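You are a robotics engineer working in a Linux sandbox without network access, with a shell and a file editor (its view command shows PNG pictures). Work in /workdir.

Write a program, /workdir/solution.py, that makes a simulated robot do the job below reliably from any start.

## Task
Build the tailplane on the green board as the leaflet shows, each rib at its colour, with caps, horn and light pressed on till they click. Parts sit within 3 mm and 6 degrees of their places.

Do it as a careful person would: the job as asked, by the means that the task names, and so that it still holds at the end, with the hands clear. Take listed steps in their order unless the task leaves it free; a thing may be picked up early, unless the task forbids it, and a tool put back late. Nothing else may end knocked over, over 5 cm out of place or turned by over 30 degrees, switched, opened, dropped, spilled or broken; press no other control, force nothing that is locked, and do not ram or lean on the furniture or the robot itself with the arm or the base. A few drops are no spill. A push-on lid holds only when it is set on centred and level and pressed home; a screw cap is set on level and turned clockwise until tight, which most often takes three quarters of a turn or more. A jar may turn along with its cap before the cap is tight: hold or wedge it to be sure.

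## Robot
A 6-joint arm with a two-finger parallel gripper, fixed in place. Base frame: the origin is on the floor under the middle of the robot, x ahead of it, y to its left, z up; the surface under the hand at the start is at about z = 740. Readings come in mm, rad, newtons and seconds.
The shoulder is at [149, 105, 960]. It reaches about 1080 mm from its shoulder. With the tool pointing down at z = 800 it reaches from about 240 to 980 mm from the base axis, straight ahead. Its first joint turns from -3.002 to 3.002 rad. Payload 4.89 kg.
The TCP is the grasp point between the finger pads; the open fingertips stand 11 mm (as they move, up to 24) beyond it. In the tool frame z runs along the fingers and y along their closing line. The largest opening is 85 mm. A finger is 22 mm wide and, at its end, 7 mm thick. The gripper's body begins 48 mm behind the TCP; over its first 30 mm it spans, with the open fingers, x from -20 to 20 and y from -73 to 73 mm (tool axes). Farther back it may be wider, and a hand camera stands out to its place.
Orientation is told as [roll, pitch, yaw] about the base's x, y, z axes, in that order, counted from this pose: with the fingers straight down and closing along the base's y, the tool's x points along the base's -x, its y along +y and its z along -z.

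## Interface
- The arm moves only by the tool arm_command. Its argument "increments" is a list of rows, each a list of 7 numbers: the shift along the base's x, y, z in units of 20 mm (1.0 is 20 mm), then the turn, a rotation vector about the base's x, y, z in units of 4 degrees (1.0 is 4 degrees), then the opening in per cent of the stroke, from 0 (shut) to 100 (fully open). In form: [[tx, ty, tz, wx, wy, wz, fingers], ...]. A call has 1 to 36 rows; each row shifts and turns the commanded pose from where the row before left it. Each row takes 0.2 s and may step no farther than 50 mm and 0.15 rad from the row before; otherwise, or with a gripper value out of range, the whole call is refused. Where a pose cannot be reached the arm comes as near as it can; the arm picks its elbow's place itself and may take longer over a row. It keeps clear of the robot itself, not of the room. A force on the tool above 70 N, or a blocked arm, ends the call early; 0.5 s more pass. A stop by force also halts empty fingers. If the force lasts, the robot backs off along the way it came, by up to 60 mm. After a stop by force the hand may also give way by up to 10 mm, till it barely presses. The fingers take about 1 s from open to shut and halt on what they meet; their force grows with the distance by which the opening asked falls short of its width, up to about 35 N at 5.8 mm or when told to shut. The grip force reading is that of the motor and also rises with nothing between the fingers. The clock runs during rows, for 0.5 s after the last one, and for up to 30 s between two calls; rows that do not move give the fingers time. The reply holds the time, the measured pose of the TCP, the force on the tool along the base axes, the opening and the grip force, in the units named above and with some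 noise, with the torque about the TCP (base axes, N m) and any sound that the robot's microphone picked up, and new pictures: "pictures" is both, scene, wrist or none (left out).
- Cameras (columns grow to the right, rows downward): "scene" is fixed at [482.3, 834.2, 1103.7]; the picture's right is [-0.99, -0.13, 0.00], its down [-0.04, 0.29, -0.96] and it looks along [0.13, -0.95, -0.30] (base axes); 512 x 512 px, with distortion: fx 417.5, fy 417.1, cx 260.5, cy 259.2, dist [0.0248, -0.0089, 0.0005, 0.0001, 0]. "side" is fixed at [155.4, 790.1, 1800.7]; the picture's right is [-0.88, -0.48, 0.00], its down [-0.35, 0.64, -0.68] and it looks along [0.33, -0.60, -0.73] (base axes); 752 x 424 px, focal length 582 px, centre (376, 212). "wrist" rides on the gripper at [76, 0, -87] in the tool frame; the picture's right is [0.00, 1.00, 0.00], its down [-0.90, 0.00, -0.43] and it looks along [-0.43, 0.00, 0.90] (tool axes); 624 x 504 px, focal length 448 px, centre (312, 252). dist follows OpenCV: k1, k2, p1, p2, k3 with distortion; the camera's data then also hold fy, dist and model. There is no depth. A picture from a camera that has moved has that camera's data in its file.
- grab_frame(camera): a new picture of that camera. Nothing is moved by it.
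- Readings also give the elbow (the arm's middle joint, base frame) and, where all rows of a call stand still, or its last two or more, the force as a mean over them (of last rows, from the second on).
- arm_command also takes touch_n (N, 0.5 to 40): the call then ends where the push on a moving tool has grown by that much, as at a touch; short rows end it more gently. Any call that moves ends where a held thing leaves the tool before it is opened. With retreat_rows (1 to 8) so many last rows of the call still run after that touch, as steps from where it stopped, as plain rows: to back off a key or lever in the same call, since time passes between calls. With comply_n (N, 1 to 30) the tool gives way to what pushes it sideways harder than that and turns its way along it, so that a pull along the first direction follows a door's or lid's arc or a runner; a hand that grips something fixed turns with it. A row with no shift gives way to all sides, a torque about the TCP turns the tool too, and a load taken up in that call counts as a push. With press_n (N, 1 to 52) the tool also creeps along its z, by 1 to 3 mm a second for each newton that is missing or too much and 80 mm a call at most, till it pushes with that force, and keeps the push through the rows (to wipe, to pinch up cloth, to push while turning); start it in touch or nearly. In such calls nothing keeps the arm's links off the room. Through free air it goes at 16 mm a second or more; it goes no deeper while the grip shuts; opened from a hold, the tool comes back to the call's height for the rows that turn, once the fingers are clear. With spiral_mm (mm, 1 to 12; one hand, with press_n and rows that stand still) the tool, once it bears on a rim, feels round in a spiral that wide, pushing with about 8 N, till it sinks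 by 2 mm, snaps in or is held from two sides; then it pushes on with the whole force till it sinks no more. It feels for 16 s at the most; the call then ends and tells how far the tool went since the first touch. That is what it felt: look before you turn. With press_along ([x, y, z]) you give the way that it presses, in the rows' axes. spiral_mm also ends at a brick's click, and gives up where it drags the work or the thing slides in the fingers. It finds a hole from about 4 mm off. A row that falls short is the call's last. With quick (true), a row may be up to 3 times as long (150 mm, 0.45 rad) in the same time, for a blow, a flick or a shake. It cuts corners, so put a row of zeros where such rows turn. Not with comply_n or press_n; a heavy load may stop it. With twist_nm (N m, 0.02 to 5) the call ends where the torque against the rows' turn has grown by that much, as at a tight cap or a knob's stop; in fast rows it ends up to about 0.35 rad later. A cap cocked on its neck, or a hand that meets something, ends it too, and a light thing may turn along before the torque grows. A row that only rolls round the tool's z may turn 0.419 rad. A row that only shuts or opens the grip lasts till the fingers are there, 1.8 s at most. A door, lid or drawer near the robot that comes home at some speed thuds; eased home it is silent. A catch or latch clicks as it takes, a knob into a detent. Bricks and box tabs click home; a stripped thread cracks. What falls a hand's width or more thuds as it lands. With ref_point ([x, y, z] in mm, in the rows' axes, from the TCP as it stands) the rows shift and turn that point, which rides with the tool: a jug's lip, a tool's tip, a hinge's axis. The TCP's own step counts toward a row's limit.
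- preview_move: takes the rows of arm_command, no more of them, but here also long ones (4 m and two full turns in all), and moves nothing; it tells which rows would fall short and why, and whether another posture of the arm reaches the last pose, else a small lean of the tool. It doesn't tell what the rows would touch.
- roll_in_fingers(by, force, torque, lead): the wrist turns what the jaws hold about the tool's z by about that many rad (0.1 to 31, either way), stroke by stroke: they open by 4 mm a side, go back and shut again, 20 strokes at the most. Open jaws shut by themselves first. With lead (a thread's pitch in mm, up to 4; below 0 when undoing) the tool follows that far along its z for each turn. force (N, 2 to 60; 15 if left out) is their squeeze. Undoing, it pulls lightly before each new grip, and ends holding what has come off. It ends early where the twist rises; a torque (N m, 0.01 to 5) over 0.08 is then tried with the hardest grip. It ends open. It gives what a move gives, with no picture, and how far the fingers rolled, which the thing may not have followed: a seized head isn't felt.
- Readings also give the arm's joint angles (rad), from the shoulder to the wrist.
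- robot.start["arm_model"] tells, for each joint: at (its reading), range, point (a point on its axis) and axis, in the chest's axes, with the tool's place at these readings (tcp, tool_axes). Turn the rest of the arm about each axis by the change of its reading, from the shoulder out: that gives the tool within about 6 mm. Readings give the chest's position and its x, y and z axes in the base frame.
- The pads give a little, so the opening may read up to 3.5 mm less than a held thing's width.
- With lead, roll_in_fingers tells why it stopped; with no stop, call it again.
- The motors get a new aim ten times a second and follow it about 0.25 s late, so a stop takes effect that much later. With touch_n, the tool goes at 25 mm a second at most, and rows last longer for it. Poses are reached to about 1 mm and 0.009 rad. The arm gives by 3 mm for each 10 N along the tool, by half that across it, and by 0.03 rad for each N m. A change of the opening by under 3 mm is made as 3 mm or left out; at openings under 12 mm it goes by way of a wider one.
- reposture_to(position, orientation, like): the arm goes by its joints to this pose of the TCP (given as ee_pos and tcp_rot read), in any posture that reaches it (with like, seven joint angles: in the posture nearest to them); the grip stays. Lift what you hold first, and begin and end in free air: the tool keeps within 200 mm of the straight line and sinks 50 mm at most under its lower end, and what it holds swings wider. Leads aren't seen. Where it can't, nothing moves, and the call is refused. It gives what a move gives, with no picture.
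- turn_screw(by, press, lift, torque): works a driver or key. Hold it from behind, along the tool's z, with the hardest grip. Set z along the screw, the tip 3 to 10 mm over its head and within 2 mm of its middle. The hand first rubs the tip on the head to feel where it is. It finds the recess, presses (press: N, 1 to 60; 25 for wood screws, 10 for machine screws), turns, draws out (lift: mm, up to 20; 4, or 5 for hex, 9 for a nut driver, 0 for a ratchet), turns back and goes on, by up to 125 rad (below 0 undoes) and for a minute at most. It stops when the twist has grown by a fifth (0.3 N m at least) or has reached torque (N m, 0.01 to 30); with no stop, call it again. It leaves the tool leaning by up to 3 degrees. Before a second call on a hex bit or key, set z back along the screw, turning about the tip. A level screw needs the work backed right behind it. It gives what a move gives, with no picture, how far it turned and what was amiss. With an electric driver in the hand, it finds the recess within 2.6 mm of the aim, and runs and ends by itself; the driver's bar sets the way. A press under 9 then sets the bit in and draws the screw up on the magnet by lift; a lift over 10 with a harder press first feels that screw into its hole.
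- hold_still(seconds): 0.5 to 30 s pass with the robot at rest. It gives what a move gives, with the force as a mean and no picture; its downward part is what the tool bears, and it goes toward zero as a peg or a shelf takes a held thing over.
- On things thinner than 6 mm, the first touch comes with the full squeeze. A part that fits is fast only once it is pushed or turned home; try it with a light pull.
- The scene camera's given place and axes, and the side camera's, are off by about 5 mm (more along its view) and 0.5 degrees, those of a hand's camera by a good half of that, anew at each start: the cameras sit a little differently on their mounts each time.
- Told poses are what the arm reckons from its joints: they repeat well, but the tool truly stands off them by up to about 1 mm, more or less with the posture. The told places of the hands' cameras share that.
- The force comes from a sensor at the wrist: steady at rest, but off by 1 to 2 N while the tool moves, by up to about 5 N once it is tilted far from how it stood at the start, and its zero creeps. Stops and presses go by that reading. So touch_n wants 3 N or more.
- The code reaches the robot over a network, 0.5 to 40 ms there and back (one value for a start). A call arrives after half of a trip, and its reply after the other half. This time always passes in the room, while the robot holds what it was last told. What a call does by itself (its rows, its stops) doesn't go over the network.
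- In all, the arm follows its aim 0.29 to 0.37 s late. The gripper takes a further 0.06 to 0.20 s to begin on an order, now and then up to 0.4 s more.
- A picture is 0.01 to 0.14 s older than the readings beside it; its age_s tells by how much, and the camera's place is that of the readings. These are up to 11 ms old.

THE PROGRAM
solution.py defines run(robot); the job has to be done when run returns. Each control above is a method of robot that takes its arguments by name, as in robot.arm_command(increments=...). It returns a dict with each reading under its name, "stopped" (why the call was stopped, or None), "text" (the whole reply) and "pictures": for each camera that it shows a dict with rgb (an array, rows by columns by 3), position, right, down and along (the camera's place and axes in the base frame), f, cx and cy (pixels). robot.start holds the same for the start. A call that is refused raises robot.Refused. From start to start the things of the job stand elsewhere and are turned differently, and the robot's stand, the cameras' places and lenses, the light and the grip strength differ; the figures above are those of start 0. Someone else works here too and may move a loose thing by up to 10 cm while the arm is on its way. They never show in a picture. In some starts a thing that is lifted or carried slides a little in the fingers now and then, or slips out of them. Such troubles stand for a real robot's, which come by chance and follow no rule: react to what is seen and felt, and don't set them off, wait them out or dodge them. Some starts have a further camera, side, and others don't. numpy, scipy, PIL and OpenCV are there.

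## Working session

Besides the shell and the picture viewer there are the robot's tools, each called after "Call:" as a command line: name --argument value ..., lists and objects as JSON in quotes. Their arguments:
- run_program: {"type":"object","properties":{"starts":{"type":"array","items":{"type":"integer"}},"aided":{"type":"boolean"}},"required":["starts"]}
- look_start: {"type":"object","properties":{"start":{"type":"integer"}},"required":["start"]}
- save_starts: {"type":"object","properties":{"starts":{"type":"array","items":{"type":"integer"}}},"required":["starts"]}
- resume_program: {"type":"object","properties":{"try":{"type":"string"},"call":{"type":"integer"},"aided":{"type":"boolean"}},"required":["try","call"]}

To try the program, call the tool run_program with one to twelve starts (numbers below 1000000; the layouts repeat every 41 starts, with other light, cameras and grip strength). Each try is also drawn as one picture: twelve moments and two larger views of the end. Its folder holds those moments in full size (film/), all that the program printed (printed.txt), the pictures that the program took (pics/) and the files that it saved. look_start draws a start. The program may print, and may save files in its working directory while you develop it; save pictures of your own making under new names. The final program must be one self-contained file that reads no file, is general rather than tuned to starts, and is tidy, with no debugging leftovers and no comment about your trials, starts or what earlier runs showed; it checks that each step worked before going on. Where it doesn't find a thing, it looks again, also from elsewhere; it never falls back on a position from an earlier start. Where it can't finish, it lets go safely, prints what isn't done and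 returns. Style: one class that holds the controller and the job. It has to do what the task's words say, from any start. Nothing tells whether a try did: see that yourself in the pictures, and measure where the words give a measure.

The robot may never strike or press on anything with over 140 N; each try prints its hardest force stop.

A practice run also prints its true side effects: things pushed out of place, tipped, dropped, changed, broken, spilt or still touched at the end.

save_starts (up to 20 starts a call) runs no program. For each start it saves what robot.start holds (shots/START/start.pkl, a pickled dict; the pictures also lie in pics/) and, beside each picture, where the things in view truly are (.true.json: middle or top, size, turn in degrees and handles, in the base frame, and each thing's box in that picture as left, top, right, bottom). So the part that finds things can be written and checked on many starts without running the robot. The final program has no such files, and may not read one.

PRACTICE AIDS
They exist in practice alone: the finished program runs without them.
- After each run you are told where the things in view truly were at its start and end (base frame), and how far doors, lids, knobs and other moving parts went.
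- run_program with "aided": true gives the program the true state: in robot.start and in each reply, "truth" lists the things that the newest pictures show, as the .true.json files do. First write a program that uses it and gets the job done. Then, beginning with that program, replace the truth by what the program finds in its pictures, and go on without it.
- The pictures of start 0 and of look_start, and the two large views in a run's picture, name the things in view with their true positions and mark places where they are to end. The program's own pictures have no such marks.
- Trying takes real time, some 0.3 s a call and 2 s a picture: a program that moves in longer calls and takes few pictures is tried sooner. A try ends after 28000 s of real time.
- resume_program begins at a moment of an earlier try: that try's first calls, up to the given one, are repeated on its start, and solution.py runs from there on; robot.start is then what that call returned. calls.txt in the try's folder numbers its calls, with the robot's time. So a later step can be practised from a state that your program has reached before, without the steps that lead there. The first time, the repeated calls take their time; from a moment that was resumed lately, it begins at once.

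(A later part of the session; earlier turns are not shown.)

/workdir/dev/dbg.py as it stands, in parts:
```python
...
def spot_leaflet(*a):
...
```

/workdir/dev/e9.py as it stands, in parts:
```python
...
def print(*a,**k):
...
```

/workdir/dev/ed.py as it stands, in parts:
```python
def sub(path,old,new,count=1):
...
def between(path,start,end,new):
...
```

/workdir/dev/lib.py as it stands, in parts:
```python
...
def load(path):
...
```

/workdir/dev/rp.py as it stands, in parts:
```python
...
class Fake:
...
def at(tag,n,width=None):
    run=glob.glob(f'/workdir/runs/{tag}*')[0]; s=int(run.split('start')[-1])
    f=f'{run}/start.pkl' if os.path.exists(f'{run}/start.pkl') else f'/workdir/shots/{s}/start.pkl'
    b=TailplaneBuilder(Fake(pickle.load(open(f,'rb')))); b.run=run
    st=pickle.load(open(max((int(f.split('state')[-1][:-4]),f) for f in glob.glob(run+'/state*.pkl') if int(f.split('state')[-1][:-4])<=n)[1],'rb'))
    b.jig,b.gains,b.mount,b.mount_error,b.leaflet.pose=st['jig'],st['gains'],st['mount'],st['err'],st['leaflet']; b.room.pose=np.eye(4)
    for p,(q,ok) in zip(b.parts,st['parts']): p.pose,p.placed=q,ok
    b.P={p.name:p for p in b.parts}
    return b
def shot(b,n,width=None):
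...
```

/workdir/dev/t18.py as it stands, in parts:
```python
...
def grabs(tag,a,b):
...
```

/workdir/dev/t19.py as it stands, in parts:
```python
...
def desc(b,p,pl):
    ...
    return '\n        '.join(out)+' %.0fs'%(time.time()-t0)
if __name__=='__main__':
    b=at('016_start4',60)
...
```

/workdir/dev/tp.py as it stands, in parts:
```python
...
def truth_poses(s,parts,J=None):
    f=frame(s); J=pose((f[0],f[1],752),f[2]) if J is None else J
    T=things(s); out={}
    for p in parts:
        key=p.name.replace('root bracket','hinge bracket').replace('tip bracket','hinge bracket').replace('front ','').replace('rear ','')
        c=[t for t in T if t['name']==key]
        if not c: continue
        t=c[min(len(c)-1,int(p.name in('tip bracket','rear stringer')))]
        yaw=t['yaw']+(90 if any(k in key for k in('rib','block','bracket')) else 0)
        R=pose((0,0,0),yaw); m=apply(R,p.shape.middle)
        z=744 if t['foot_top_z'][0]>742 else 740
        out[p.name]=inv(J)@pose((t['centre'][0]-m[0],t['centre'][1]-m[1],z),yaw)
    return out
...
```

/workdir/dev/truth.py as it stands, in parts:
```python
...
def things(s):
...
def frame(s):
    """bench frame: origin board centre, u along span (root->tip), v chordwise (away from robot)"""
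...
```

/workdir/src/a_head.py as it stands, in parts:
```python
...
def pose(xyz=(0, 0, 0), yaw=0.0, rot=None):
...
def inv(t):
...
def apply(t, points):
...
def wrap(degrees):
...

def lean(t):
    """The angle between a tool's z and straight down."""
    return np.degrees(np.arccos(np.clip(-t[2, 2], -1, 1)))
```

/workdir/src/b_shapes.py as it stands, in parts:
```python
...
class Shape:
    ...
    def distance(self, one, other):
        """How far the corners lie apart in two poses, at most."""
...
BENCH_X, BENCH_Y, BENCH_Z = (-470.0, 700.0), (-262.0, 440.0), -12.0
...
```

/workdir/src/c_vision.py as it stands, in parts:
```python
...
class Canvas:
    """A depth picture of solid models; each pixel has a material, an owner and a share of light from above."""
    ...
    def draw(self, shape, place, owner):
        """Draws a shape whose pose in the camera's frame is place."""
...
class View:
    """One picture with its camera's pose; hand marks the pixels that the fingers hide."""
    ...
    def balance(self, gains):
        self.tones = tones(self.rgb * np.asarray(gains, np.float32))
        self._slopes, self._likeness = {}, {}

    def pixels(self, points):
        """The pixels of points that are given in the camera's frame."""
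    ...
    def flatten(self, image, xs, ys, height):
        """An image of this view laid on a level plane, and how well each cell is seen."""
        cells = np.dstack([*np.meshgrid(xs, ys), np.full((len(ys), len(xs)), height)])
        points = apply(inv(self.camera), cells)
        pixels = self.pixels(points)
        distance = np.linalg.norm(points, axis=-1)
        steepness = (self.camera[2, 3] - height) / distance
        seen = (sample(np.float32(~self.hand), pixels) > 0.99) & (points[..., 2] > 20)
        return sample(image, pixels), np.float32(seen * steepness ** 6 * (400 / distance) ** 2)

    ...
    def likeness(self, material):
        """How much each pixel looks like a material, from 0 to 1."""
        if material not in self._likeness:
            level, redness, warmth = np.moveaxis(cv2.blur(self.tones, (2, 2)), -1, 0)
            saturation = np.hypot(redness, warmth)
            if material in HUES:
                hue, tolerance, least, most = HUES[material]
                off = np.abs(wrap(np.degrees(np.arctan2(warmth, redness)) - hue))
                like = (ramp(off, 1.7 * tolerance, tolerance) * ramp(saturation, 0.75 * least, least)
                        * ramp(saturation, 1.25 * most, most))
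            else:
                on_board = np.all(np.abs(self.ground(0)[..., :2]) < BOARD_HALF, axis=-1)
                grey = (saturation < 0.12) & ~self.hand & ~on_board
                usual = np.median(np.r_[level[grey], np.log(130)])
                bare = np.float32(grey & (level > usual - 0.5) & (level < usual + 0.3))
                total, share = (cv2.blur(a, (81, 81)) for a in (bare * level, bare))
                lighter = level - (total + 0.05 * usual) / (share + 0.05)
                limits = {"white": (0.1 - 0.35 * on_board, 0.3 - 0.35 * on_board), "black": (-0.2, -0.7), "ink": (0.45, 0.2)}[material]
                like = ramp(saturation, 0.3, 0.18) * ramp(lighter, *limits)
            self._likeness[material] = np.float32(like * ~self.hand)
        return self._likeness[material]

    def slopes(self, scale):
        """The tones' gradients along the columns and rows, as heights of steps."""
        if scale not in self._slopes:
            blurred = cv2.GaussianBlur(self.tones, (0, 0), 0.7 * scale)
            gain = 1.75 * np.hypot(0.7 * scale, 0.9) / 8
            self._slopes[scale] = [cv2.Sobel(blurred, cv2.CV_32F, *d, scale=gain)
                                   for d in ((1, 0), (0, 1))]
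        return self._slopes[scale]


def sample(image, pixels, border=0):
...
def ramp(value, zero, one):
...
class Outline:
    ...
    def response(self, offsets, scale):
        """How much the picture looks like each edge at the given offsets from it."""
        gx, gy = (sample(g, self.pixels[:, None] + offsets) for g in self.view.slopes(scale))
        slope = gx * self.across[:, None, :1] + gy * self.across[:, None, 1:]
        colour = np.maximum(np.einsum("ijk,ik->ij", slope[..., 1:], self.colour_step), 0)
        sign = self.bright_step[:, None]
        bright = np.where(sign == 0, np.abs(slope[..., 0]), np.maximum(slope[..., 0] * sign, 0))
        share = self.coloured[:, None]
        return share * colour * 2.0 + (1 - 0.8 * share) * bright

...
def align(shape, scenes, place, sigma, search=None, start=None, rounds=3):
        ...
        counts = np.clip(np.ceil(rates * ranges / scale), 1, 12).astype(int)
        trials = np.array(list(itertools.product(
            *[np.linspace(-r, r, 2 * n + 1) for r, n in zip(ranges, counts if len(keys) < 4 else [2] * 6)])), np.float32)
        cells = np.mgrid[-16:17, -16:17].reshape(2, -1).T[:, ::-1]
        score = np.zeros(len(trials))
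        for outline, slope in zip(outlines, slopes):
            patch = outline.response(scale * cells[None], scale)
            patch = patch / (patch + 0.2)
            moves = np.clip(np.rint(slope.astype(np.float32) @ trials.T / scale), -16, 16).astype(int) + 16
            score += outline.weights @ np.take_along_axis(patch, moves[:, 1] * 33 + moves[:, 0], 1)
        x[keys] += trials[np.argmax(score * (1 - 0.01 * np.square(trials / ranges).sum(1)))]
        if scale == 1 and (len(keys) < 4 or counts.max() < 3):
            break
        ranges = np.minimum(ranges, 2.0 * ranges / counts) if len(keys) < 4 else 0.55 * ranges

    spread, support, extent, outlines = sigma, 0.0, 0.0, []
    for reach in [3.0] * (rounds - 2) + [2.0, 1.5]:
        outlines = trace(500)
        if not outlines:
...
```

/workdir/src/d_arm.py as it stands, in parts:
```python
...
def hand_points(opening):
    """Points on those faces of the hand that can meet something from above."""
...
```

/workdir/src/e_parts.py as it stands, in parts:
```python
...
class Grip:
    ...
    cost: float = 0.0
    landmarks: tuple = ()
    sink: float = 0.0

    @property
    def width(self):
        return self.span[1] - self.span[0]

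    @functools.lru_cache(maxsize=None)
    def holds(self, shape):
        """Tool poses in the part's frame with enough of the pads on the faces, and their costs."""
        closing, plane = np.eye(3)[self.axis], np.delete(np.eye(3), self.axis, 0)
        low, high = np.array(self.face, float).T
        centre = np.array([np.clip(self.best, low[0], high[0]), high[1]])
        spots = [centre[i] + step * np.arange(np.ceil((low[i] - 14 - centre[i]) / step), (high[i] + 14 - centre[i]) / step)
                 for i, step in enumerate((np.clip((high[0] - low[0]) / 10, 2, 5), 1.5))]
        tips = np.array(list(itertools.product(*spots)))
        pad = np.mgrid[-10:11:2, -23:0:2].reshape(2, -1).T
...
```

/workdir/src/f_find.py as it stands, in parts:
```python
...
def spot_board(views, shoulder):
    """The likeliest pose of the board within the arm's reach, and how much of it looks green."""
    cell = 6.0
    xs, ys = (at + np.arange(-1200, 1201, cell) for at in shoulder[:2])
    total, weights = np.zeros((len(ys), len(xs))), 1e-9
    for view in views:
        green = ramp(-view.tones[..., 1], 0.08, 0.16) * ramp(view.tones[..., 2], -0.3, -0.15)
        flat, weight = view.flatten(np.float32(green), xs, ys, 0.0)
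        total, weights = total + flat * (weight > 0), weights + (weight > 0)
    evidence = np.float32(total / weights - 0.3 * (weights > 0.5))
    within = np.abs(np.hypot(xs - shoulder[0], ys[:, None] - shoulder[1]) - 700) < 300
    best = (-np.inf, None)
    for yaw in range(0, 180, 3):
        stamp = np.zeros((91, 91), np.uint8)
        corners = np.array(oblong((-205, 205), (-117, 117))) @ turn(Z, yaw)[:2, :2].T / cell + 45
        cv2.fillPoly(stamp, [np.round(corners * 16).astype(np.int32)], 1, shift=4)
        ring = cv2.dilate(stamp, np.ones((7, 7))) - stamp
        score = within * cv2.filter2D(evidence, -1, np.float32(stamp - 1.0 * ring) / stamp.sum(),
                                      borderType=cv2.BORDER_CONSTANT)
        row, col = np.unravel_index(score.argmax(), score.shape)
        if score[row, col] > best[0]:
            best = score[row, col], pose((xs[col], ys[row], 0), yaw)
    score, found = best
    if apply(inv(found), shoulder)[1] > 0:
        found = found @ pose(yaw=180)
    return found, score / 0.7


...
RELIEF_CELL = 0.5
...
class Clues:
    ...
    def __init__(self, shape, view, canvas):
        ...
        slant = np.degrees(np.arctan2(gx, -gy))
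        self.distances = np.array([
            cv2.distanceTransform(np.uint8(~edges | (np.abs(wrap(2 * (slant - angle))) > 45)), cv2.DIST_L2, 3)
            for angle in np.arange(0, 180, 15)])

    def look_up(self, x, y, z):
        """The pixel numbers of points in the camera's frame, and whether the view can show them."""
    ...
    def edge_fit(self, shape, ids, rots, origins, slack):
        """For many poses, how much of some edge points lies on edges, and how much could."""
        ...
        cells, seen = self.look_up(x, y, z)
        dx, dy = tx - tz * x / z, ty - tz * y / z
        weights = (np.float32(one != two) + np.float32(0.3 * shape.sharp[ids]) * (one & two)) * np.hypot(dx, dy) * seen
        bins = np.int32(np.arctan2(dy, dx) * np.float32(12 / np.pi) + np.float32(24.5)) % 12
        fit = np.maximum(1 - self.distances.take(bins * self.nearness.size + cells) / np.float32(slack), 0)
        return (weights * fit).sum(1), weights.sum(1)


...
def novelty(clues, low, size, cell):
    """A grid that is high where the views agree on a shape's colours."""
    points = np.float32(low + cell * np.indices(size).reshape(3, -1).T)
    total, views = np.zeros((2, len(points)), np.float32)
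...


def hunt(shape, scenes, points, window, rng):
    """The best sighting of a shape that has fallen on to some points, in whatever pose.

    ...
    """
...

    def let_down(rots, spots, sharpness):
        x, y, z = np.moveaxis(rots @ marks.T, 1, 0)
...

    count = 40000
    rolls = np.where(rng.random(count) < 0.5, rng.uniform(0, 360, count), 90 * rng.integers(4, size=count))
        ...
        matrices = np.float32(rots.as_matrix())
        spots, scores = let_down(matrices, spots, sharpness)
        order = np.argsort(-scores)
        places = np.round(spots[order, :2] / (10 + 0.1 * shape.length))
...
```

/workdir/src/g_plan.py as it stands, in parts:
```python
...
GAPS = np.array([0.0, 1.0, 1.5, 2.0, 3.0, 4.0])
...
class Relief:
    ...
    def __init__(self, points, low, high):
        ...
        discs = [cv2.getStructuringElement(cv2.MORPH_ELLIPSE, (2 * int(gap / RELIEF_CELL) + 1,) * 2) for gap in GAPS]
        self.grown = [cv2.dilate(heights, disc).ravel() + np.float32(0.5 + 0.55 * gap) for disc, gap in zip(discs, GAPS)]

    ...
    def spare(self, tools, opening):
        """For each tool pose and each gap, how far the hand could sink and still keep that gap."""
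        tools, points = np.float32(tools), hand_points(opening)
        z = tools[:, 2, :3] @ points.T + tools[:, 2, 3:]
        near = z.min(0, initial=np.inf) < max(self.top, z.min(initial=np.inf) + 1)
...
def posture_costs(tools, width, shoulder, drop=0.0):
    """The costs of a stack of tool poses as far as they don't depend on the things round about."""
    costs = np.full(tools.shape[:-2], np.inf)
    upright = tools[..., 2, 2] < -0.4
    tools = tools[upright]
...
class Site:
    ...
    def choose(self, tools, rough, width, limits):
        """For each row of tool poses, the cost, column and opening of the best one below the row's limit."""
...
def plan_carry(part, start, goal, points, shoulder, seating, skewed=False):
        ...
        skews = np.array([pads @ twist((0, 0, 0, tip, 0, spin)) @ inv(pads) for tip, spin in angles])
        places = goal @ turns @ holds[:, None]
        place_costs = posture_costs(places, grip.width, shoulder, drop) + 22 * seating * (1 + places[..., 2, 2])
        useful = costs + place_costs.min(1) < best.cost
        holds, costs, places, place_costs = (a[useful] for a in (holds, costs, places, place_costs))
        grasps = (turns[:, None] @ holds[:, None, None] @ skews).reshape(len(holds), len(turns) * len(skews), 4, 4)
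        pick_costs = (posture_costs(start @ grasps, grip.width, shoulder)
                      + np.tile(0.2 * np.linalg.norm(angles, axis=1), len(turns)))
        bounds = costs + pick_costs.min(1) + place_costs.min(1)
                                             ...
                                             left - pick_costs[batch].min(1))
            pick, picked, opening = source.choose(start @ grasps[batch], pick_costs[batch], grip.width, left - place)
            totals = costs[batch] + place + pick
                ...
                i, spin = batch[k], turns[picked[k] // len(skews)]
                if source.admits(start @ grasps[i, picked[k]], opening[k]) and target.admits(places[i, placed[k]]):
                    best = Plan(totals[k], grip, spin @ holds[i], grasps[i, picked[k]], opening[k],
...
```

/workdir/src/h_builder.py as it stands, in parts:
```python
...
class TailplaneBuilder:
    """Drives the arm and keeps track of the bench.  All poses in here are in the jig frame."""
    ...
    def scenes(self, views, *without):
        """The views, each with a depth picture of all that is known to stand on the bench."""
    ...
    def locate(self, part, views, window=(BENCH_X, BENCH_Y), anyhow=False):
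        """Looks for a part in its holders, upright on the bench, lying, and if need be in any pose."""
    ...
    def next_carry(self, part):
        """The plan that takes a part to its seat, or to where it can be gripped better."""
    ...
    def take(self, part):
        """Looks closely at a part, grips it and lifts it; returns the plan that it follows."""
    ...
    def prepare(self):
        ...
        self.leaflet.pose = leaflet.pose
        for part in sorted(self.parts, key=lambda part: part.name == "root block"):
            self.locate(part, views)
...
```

```bash
cd /workdir/dev; cat > /tmp/e.py <<'EOF'
from ed import *
A='a_head.py';V='c_vision.py';F='f_find.py';G='g_plan.py';E='e_parts.py'
sub(A,'''def lean(t):''','''def in_batches(function, size, *arrays):
    """Applies a function to the rows of some arrays, a few at a time so that it needs little memory."""
    return np.concatenate([function(*(a[i:i + size] for a in arrays)) for i in range(0, len(arrays[0]) or 1, size)])


def lean(t):''')
sub(V,'''        self.tones = tones(self.rgb * np.asarray(gains, np.float32))
        self._slopes, self._likeness = {}, {}
''','''        self.gains, self._likeness = np.float32(gains), {}
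        View.slopes.cache_clear()

    @property
    def tones(self):
        return tones(self.rgb * self.gains)
''')
sub(V,'''            self._likeness[material] = np.float32(like * ~self.hand)
        return self._likeness[material]

    def slopes(self, scale):
        """The tones' gradients along the columns and rows, as heights of steps."""
        if scale not in self._slopes:
            blurred = cv2.GaussianBlur(self.tones, (0, 0), 0.7 * scale)
            gain = 1.75 * np.hypot(0.7 * scale, 0.9) / 8
            self._slopes[scale] = [cv2.Sobel(blurred, cv2.CV_32F, *d, scale=gain)
                                   for d in ((1, 0), (0, 1))]
        return self._slopes[scale]
''','''            self._likeness[material] = np.uint8(np.rint(255 * like * ~self.hand))
        return self._likeness[material] / np.float32(255)

    @functools.lru_cache(maxsize=16)
    def slopes(self, scale):
        """The tones' gradients along the columns and rows, as heights of steps, at every so many pixels."""
        blurred = cv2.GaussianBlur(self.tones, (0, 0), 0.7 * scale)
        gain = 1.75 * np.hypot(0.7 * scale, 0.9) / 8
        return [cv2.Sobel(blurred, cv2.CV_32F, *d, scale=gain)[::scale, ::scale].copy() for d in ((1, 0), (0, 1))]
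''')
sub(V,"sample(g, self.pixels[:, None] + offsets) for g","sample(g, (self.pixels[:, None] + offsets) / scale) for g")
sub(V,'''        cells = np.dstack([*np.meshgrid(xs, ys), np.full((len(ys), len(xs)), height)])
        points = apply(inv(self.camera), cells)
''','''        right, away, up, origin = np.float32(inv(self.camera)[:3].T)
        points = np.float32(xs)[:, None] * right + np.float32(ys)[:, None, None] * away + np.float32(height * up + origin)
''')
sub(V,'''            moves = np.clip(np.rint(slope.astype(np.float32) @ trials.T / scale), -16, 16).astype(int) + 16
            score += outline.weights @ np.take_along_axis(patch, moves[:, 1] * 33 + moves[:, 0], 1)
''','''            for some in np.array_split(np.arange(len(trials)), len(trials) // 2000 + 1):
                moves = np.int16(np.clip(np.rint(np.float32(slope) @ trials[some].T / scale), -16, 16)) + 16
                score[some] += outline.weights @ np.take_along_axis(patch, moves[:, 1] * 33 + moves[:, 0], 1)
''')
sub(F,'''        green = ramp(-view.tones[..., 1], 0.08, 0.16) * ramp(view.tones[..., 2], -0.3, -0.15)
''','''        _, redness, warmth = np.moveaxis(view.tones, -1, 0)
        green = ramp(-redness, 0.08, 0.16) * ramp(warmth, -0.3, -0.15)
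''')
sub(F,'''        self.distances = np.array([
            cv2.distanceTransform(np.uint8(~edges | (np.abs(wrap(2 * (slant - angle))) > 45)), cv2.DIST_L2, 3)
            for angle in np.arange(0, 180, 15)])
''','''        others = (np.uint8(~edges | (np.abs(wrap(2 * (slant - angle))) > 45)) for angle in np.arange(0, 180, 15))
        self.distances = np.array([cv2.convertScaleAbs(np.minimum(cv2.distanceTransform(other, cv2.DIST_L2, 3), 25), alpha=10)
                                   for other in others])
''')
sub(F,"/ np.float32(slack), 0)\n        return (weights * fit).sum(1), weights.sum(1)","/ np.float32(10 * slack), 0)\n        return np.c_[(weights * fit).sum(1), weights.sum(1)]")
sub(F,"        dx, dy = tx - tz * x / z, ty - tz * y / z\n","        dx, dy = (t - tz * at / np.maximum(z, 20) for t, at in ((tx, x), (ty, y)))\n")
between(F,'    points = np.float32(low + cell * np.indices','def hunt(','''    def agreement(numbers):
        points = np.float32(low[:, None] + cell * np.array(np.unravel_index(numbers, size)))
        total, views = np.zeros((2, len(numbers)), np.float32)
        for clue in clues:
            cells, seen = clue.look_up(*(clue.camera[:3, :3] @ points + clue.camera[:3, 3:]))
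            total += seen * clue.colour.take(cells)
            views += seen
        return total / (views + 1)

    return in_batches(agreement, 100000, range(size.prod())).reshape(size)


''')
between(F,'    def let_down(rots, spots, sharpness):','    count = 40000','''    def let_down(rots, spots):
        x, y, z = np.moveaxis(rots @ marks.T, 1, 0)
        x, y = x + np.float32(spots[:, :1] - low[0]), y + np.float32(spots[:, 1:2] - low[1])
        under = floor.take(np.ravel_multi_index([np.int32(a / RELIEF_CELL) for a in (x, y)], floor.shape, "clip"))
        heights = (under - z).max(1)
        cells = np.ravel_multi_index([np.int32(a / cell + 0.5) for a in (x, y, z + heights[:, None] - BENCH_Z)],
                                     size, "clip")
        return np.c_[heights, fine.take(cells).mean(1), coarse.take(cells).mean(1)]

    def edge_scores(rots, spots, slack):
        fit, most = sum(clue.edge_fit(shape, ids, rots, spots - rots @ shape.middle, slack) for clue in clues).T
        return fit / (most + 0.3 * len(ids))

''')
sub(F,'''        spots, scores = let_down(matrices, spots, sharpness)
''','''        spots[:, 2], sharp, blurred = in_batches(let_down, 1000, matrices, spots).T
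        scores = 0.4 * (sharpness * sharp + 2 * (1 - sharpness) * blurred) - 0.001 * spots[:, 2]
        good = np.argsort(-scores)[:6000]
        scores[good] += in_batches(functools.partial(edge_scores, slack=12 - 9 * sharpness), 500,
                                   matrices[good], spots[good])
''')
sub(E,"    @functools.lru_cache(maxsize=None)\n    def holds","    @functools.lru_cache(maxsize=4)\n    def holds")
sub(G,"self.grown = [cv2.dilate(heights, disc).ravel() + np.float32(0.5 + 0.55 * gap) for disc, gap in zip(discs, GAPS)]",
 "self.grown = [np.float16(cv2.dilate(heights, disc).ravel() + 0.5 + 0.55 * gap) for disc, gap in zip(discs, GAPS)]")
sub(G,'''        tools, points = np.float32(tools), hand_points(opening)
        z = tools''','''        if len(tools) > 200:
            return in_batches(functools.partial(self.spare, opening=opening), 200, tools)
        tools, points = np.float32(tools), hand_points(opening)
        z = tools''')
sub(G,'''    costs = np.full(tools.shape[:-2], np.inf)
    upright''','''    if len(tools) > 1 and tools.size > 16 * 5000:
        return in_batches(lambda some: posture_costs(some, width, shoulder, drop), (len(tools) + 1) // 2, tools)
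    costs = np.full(tools.shape[:-2], np.inf)
    upright''')
sub(G,'''        grasps = (turns[:, None] @ holds[:, None, None] @ skews).reshape(len(holds), len(turns) * len(skews), 4, 4)
        pick_costs = (posture_costs(start @ grasps, grip.width, shoulder)
''','''        pick_costs = (in_batches(lambda some: posture_costs(start @ grasps_for(some), grip.width, shoulder), 50, holds)
''')
sub(G,'''        places = goal @ turns @ holds[:, None]
''','''
        def grasps_for(some):
            return (turns[:, None] @ some[:, None, None] @ skews).reshape(len(some), len(turns) * len(skews), 4, 4)

        places = goal @ turns @ holds[:, None]
''')
sub(G,'''            pick, picked, opening = source.choose(start @ grasps[batch], pick''','''            grasps = grasps_for(holds[batch])
            pick, picked, opening = source.choose(start @ grasps, pick''')
sub(G,"grasps[i, picked[k]]","grasps[k, picked[k]]",2)
EOF
PYTHONPATH=. python /tmp/e.py; python mem.py
```

```text
import 101
builder                kept   10 peak +  10 rss  112 maxrss  112 2.8s
views                  kept   27 peak +  19 rss  132 maxrss  132 0.5s
14
locate main spar       kept   93 peak + 124 rss  262 maxrss  273 10.0s
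locate tip block       kept   96 peak +  90 rss  280 maxrss  301 5.4s
locate elevator        kept  113 peak +  68 rss  294 maxrss  301 4.4s
locate front stringer  kept  108 peak +  63 rss  298 maxrss  302 2.9s
locate root cap        kept  119 peak +  82 rss  306 maxrss  327 2.7s
locate horn            kept  119 peak +  63 rss  309 maxrss  327 5.5s
anyhow all             kept  109 peak + 207 rss  455 maxrss  481 42.4s
hunt                   kept   45 peak + 100 rss  387 maxrss  481 28.9s
plan main spar         kept   61 peak +  75 rss  388 maxrss  481 2.1s
plan tip block         kept   54 peak +  49 rss  388 maxrss  481 1.0s
plan root bracket      kept   52 peak +  41 rss  388 maxrss  481 1.2s
plan front stringer    kept   57 peak +  71 rss  388 maxrss  481 1.6s
plan horn              kept   49 peak +  38 rss  388 maxrss  481 6.1s
skew                   kept   59 peak +  69 rss  388 maxrss  481 2.2s
pinch                  kept   61 peak +  45 rss  389 maxrss  481 3.6s
shove                  kept   63 peak +  45 rss  389 maxrss  481 5.2s
skew cap               kept   63 peak +  54 rss  389 maxrss  481 2.2s
stages                 kept   62 peak +   5 rss  389 maxrss  481 0.1s
```

```bash
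cd /workdir/dev; cat > reg.py <<'EOF'
from t18 import *
for tag in sys.argv[1:]:
    b=at(tag,29); old=[p.pose for p in b.parts]
    views=[shot(b,c,85) for c in grabs(tag,0,29)]
    for p in b.parts: p.pose=None
    t=time.time(); s=spot_leaflet(b.leaflet.shape,b.scenes(views)[:0]+[(v,Canvas(v).draw(b.board.shape,inv(v.camera),0)) for v in views])
    out=['leaf %.2f %.1f'%(s.support,np.linalg.norm((s.pose-b.leaflet.pose)[:3,3]))]; ms=[]
    for p in sorted(b.parts,key=lambda p:p.name=='root block'):
        m=b.locate(p,views); q=old[b.parts.index(p)]; ms.append(m)
        d=np.inf if p.pose is None or q is None else min(p.shape.distance(p.pose,q@pose(yaw=y)) for y in p.turns)
        if d>1.5 or m<0.5: out.append('%s %.2f d%.1f'%(p.name,m,d))
    print(tag,'mean %.2f'%np.mean(ms),*out,'%.0fs'%(time.time()-t),sep='; ',flush=True)
EOF
(python reg.py 025_start16 025_start18 025_start19 023_start13 > /tmp/a.txt &  python reg.py 025_start20 025_start21 023_start14 023_start15 > /tmp/b.txt; wait; cat /tmp/a.txt /tmp/b.txt); for t in 025_start16 025_start18 025_start19 023_start13 025_start20 025_start21 023_start14 023_start15; do grep "#29 locate" ../runs/$t/log.txt | sed 's/.*locate .\{17\} //' | awk '{s+=$1} END{printf "%.2f ", s/NR}'; done
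```

```text
025_start16; mean 0.75; leaf 0.67 0.0; main spar 0.43 d0.0; 31s
025_start18; mean 0.69; leaf 0.76 0.2; main spar 0.42 d0.0; black rib 0.49 d0.0; white rib 0.47 d0.0; 43s
025_start19; mean 0.75; leaf 0.75 0.0; main spar 0.48 d0.0; 29s
023_start13; mean 0.66; leaf 0.73 0.0; main spar 0.43 d0.0; black rib 0.46 d0.0; white rib 0.43 d0.0; 43s
025_start20; mean 0.73; leaf 0.76 0.2; main spar 0.45 d0.0; 33s
025_start21; mean 0.68; leaf 0.67 0.0; main spar 0.47 d0.0; 27s
023_start14; mean 0.69; leaf 0.54 0.0; main spar 0.39 d0.0; rear stringer 0.72 d1.6; 28s
023_start15; mean 0.66; leaf 0.51 0.0; main spar 0.42 d0.0; black rib 0.48 d0.0; 36s
0.75 0.69 0.75 0.66 0.73 0.68 0.69 0.67 
```

```bash
cd /workdir/dev; cat > lay.py <<'EOF'
"""a builder for a saved start, from the true places"""
from t19 import desc
from rp import *
import truth,sys
def layout(s):
    b=TailplaneBuilder(Fake(pickle.load(open(f'/workdir/shots/{s}/start.pkl','rb')))); f=truth.frame(s)
    b.jig=pose((f[0],f[1],752),f[2]); b.room.pose=np.eye(4); b.leaflet.pose=pose((0,205,BENCH_Z)); b.P={p.name:p for p in b.parts}
    for t in truth.things(s):
        key={'hinge bracket':'bracket'}.get(t['name'],t['name'])
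        p=next((p for p in b.parts if key in p.name and p.pose is None),None)
        if p is None: continue
        c=apply(inv(b.jig),t['centre']); yaw=t['yaw']-f[2]+90*any(k in key for k in('rib','block','bracket'))
        p.pose=pose(c,yaw)@pose(-p.shape.middle)
    return b
if __name__=='__main__':
  for s in map(int,sys.argv[1:]):
    b=layout(s); out=[]
    for p in b.parts:
        if p.pose is not None and p.step>3:
            d=np.hypot(*(apply(p.pose,p.shape.middle)-b.shoulder)[:2])
            if d>850:
                try: pl=b.next_carry(p); r=desc(b,p,pl)
                except Trouble: r='NOWAY'
                if 'skew' in r or 'NO' in r or 'PINCH' in r or d>930: out.append('%s d%.0f %s'%(p.name,d,re.sub(r'ax. | tip\[.*?\]| up\[.*','',r)))
        p.pose,p.placed=p.seat,True
    print(s,*out,sep=' | ',flush=True)
EOF
(python lay.py $(seq 0 13) > /tmp/a.txt &  python lay.py $(seq 14 27) > /tmp/b.txt; wait; cat /tmp/a.txt /tmp/b.txt)
```

```text
0
1
2 | rear stringer d944 [5 w10/24 lean 0>0 -> SEAT]
3 | tip block d1018 [8 w51/65 lean 30>30 -> | root bracket d958 [6 w32/46 lean 10>10 -> SEAT] | elevator d1013 [17 w48/62 lean 30>30 -> SEAT]
4
5 | elevator d970 [10 w48/62 lean 20>20 -> SEAT]
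6 | tip block d940 [16 w51/65 lean 10>10 -> SEAT] | root bracket d952 [6 w32/46 lean 10>10 -> SEAT] | elevator d931 [3 w48/62 lean 0>0 -> SEAT]
7 | tip block d939 [16 w51/65 lean 10>10 -> SEAT]
8 | root block d1018 [15 w20/52 lean 36>30 skew -> | elevator d1033 [19 w48/62 lean 30>30 -> SEAT]
9 | root bracket d904 NOWAY | elevator d952 [10 w48/62 lean 20>20 -> SEAT]
10 | tip bracket d1023 [21 w18/50 lean 41>40 skew ->
11
12 | tip block d995 [5 w51/65 lean 20>20 ->
13
14
15 | tip block d1047 [17 w51/60 lean 40>40 -> | elevator d991 [10 w48/62 lean 20>20 -> SEAT] | front stringer d952 [5 w10/24 lean 0>0 -> SEAT]
16 | tip block d977 [4 w51/65 lean 10>10 -> | root bracket d953 [6 w18/32 lean 10>10 -> | rear stringer d1011 [45 w10/32 lean 49>50 skew -> SEAT]
17 | tip block d981 [5 w51/65 lean 20>20 -> | root bracket d942 [6 w32/46 lean 10>10 -> SEAT] | elevator d991 NOWAY | front stringer d970 [8 w10/15 lean 0>0 -> SEAT]
18 | root bracket d936 [6 w32/46 lean 10>10 -> SEAT] | elevator d954 [6 w48/62 lean 0>0 -> SEAT]
19
20 | elevator d968 [10 w48/62 lean 20>20 -> SEAT] | rear stringer d932 [5 w10/24 lean 0>0 -> SEAT]
21 | elevator d1000 [17 w48/62 lean 30>30 -> SEAT]
22 | tip block d984 [7 w51/60 lean 20>20 -> | tip bracket d1026 [9 w18/32 lean 30>30 -> | elevator d978 [7 w48/62 lean 10>10 -> SEAT]
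23 | elevator d1006 [12 w48/62 lean 20>20 -> SEAT]
24
25
26
27 | tip bracket d998 [16 w32/64 lean 22>20 skew -> SEAT]
```

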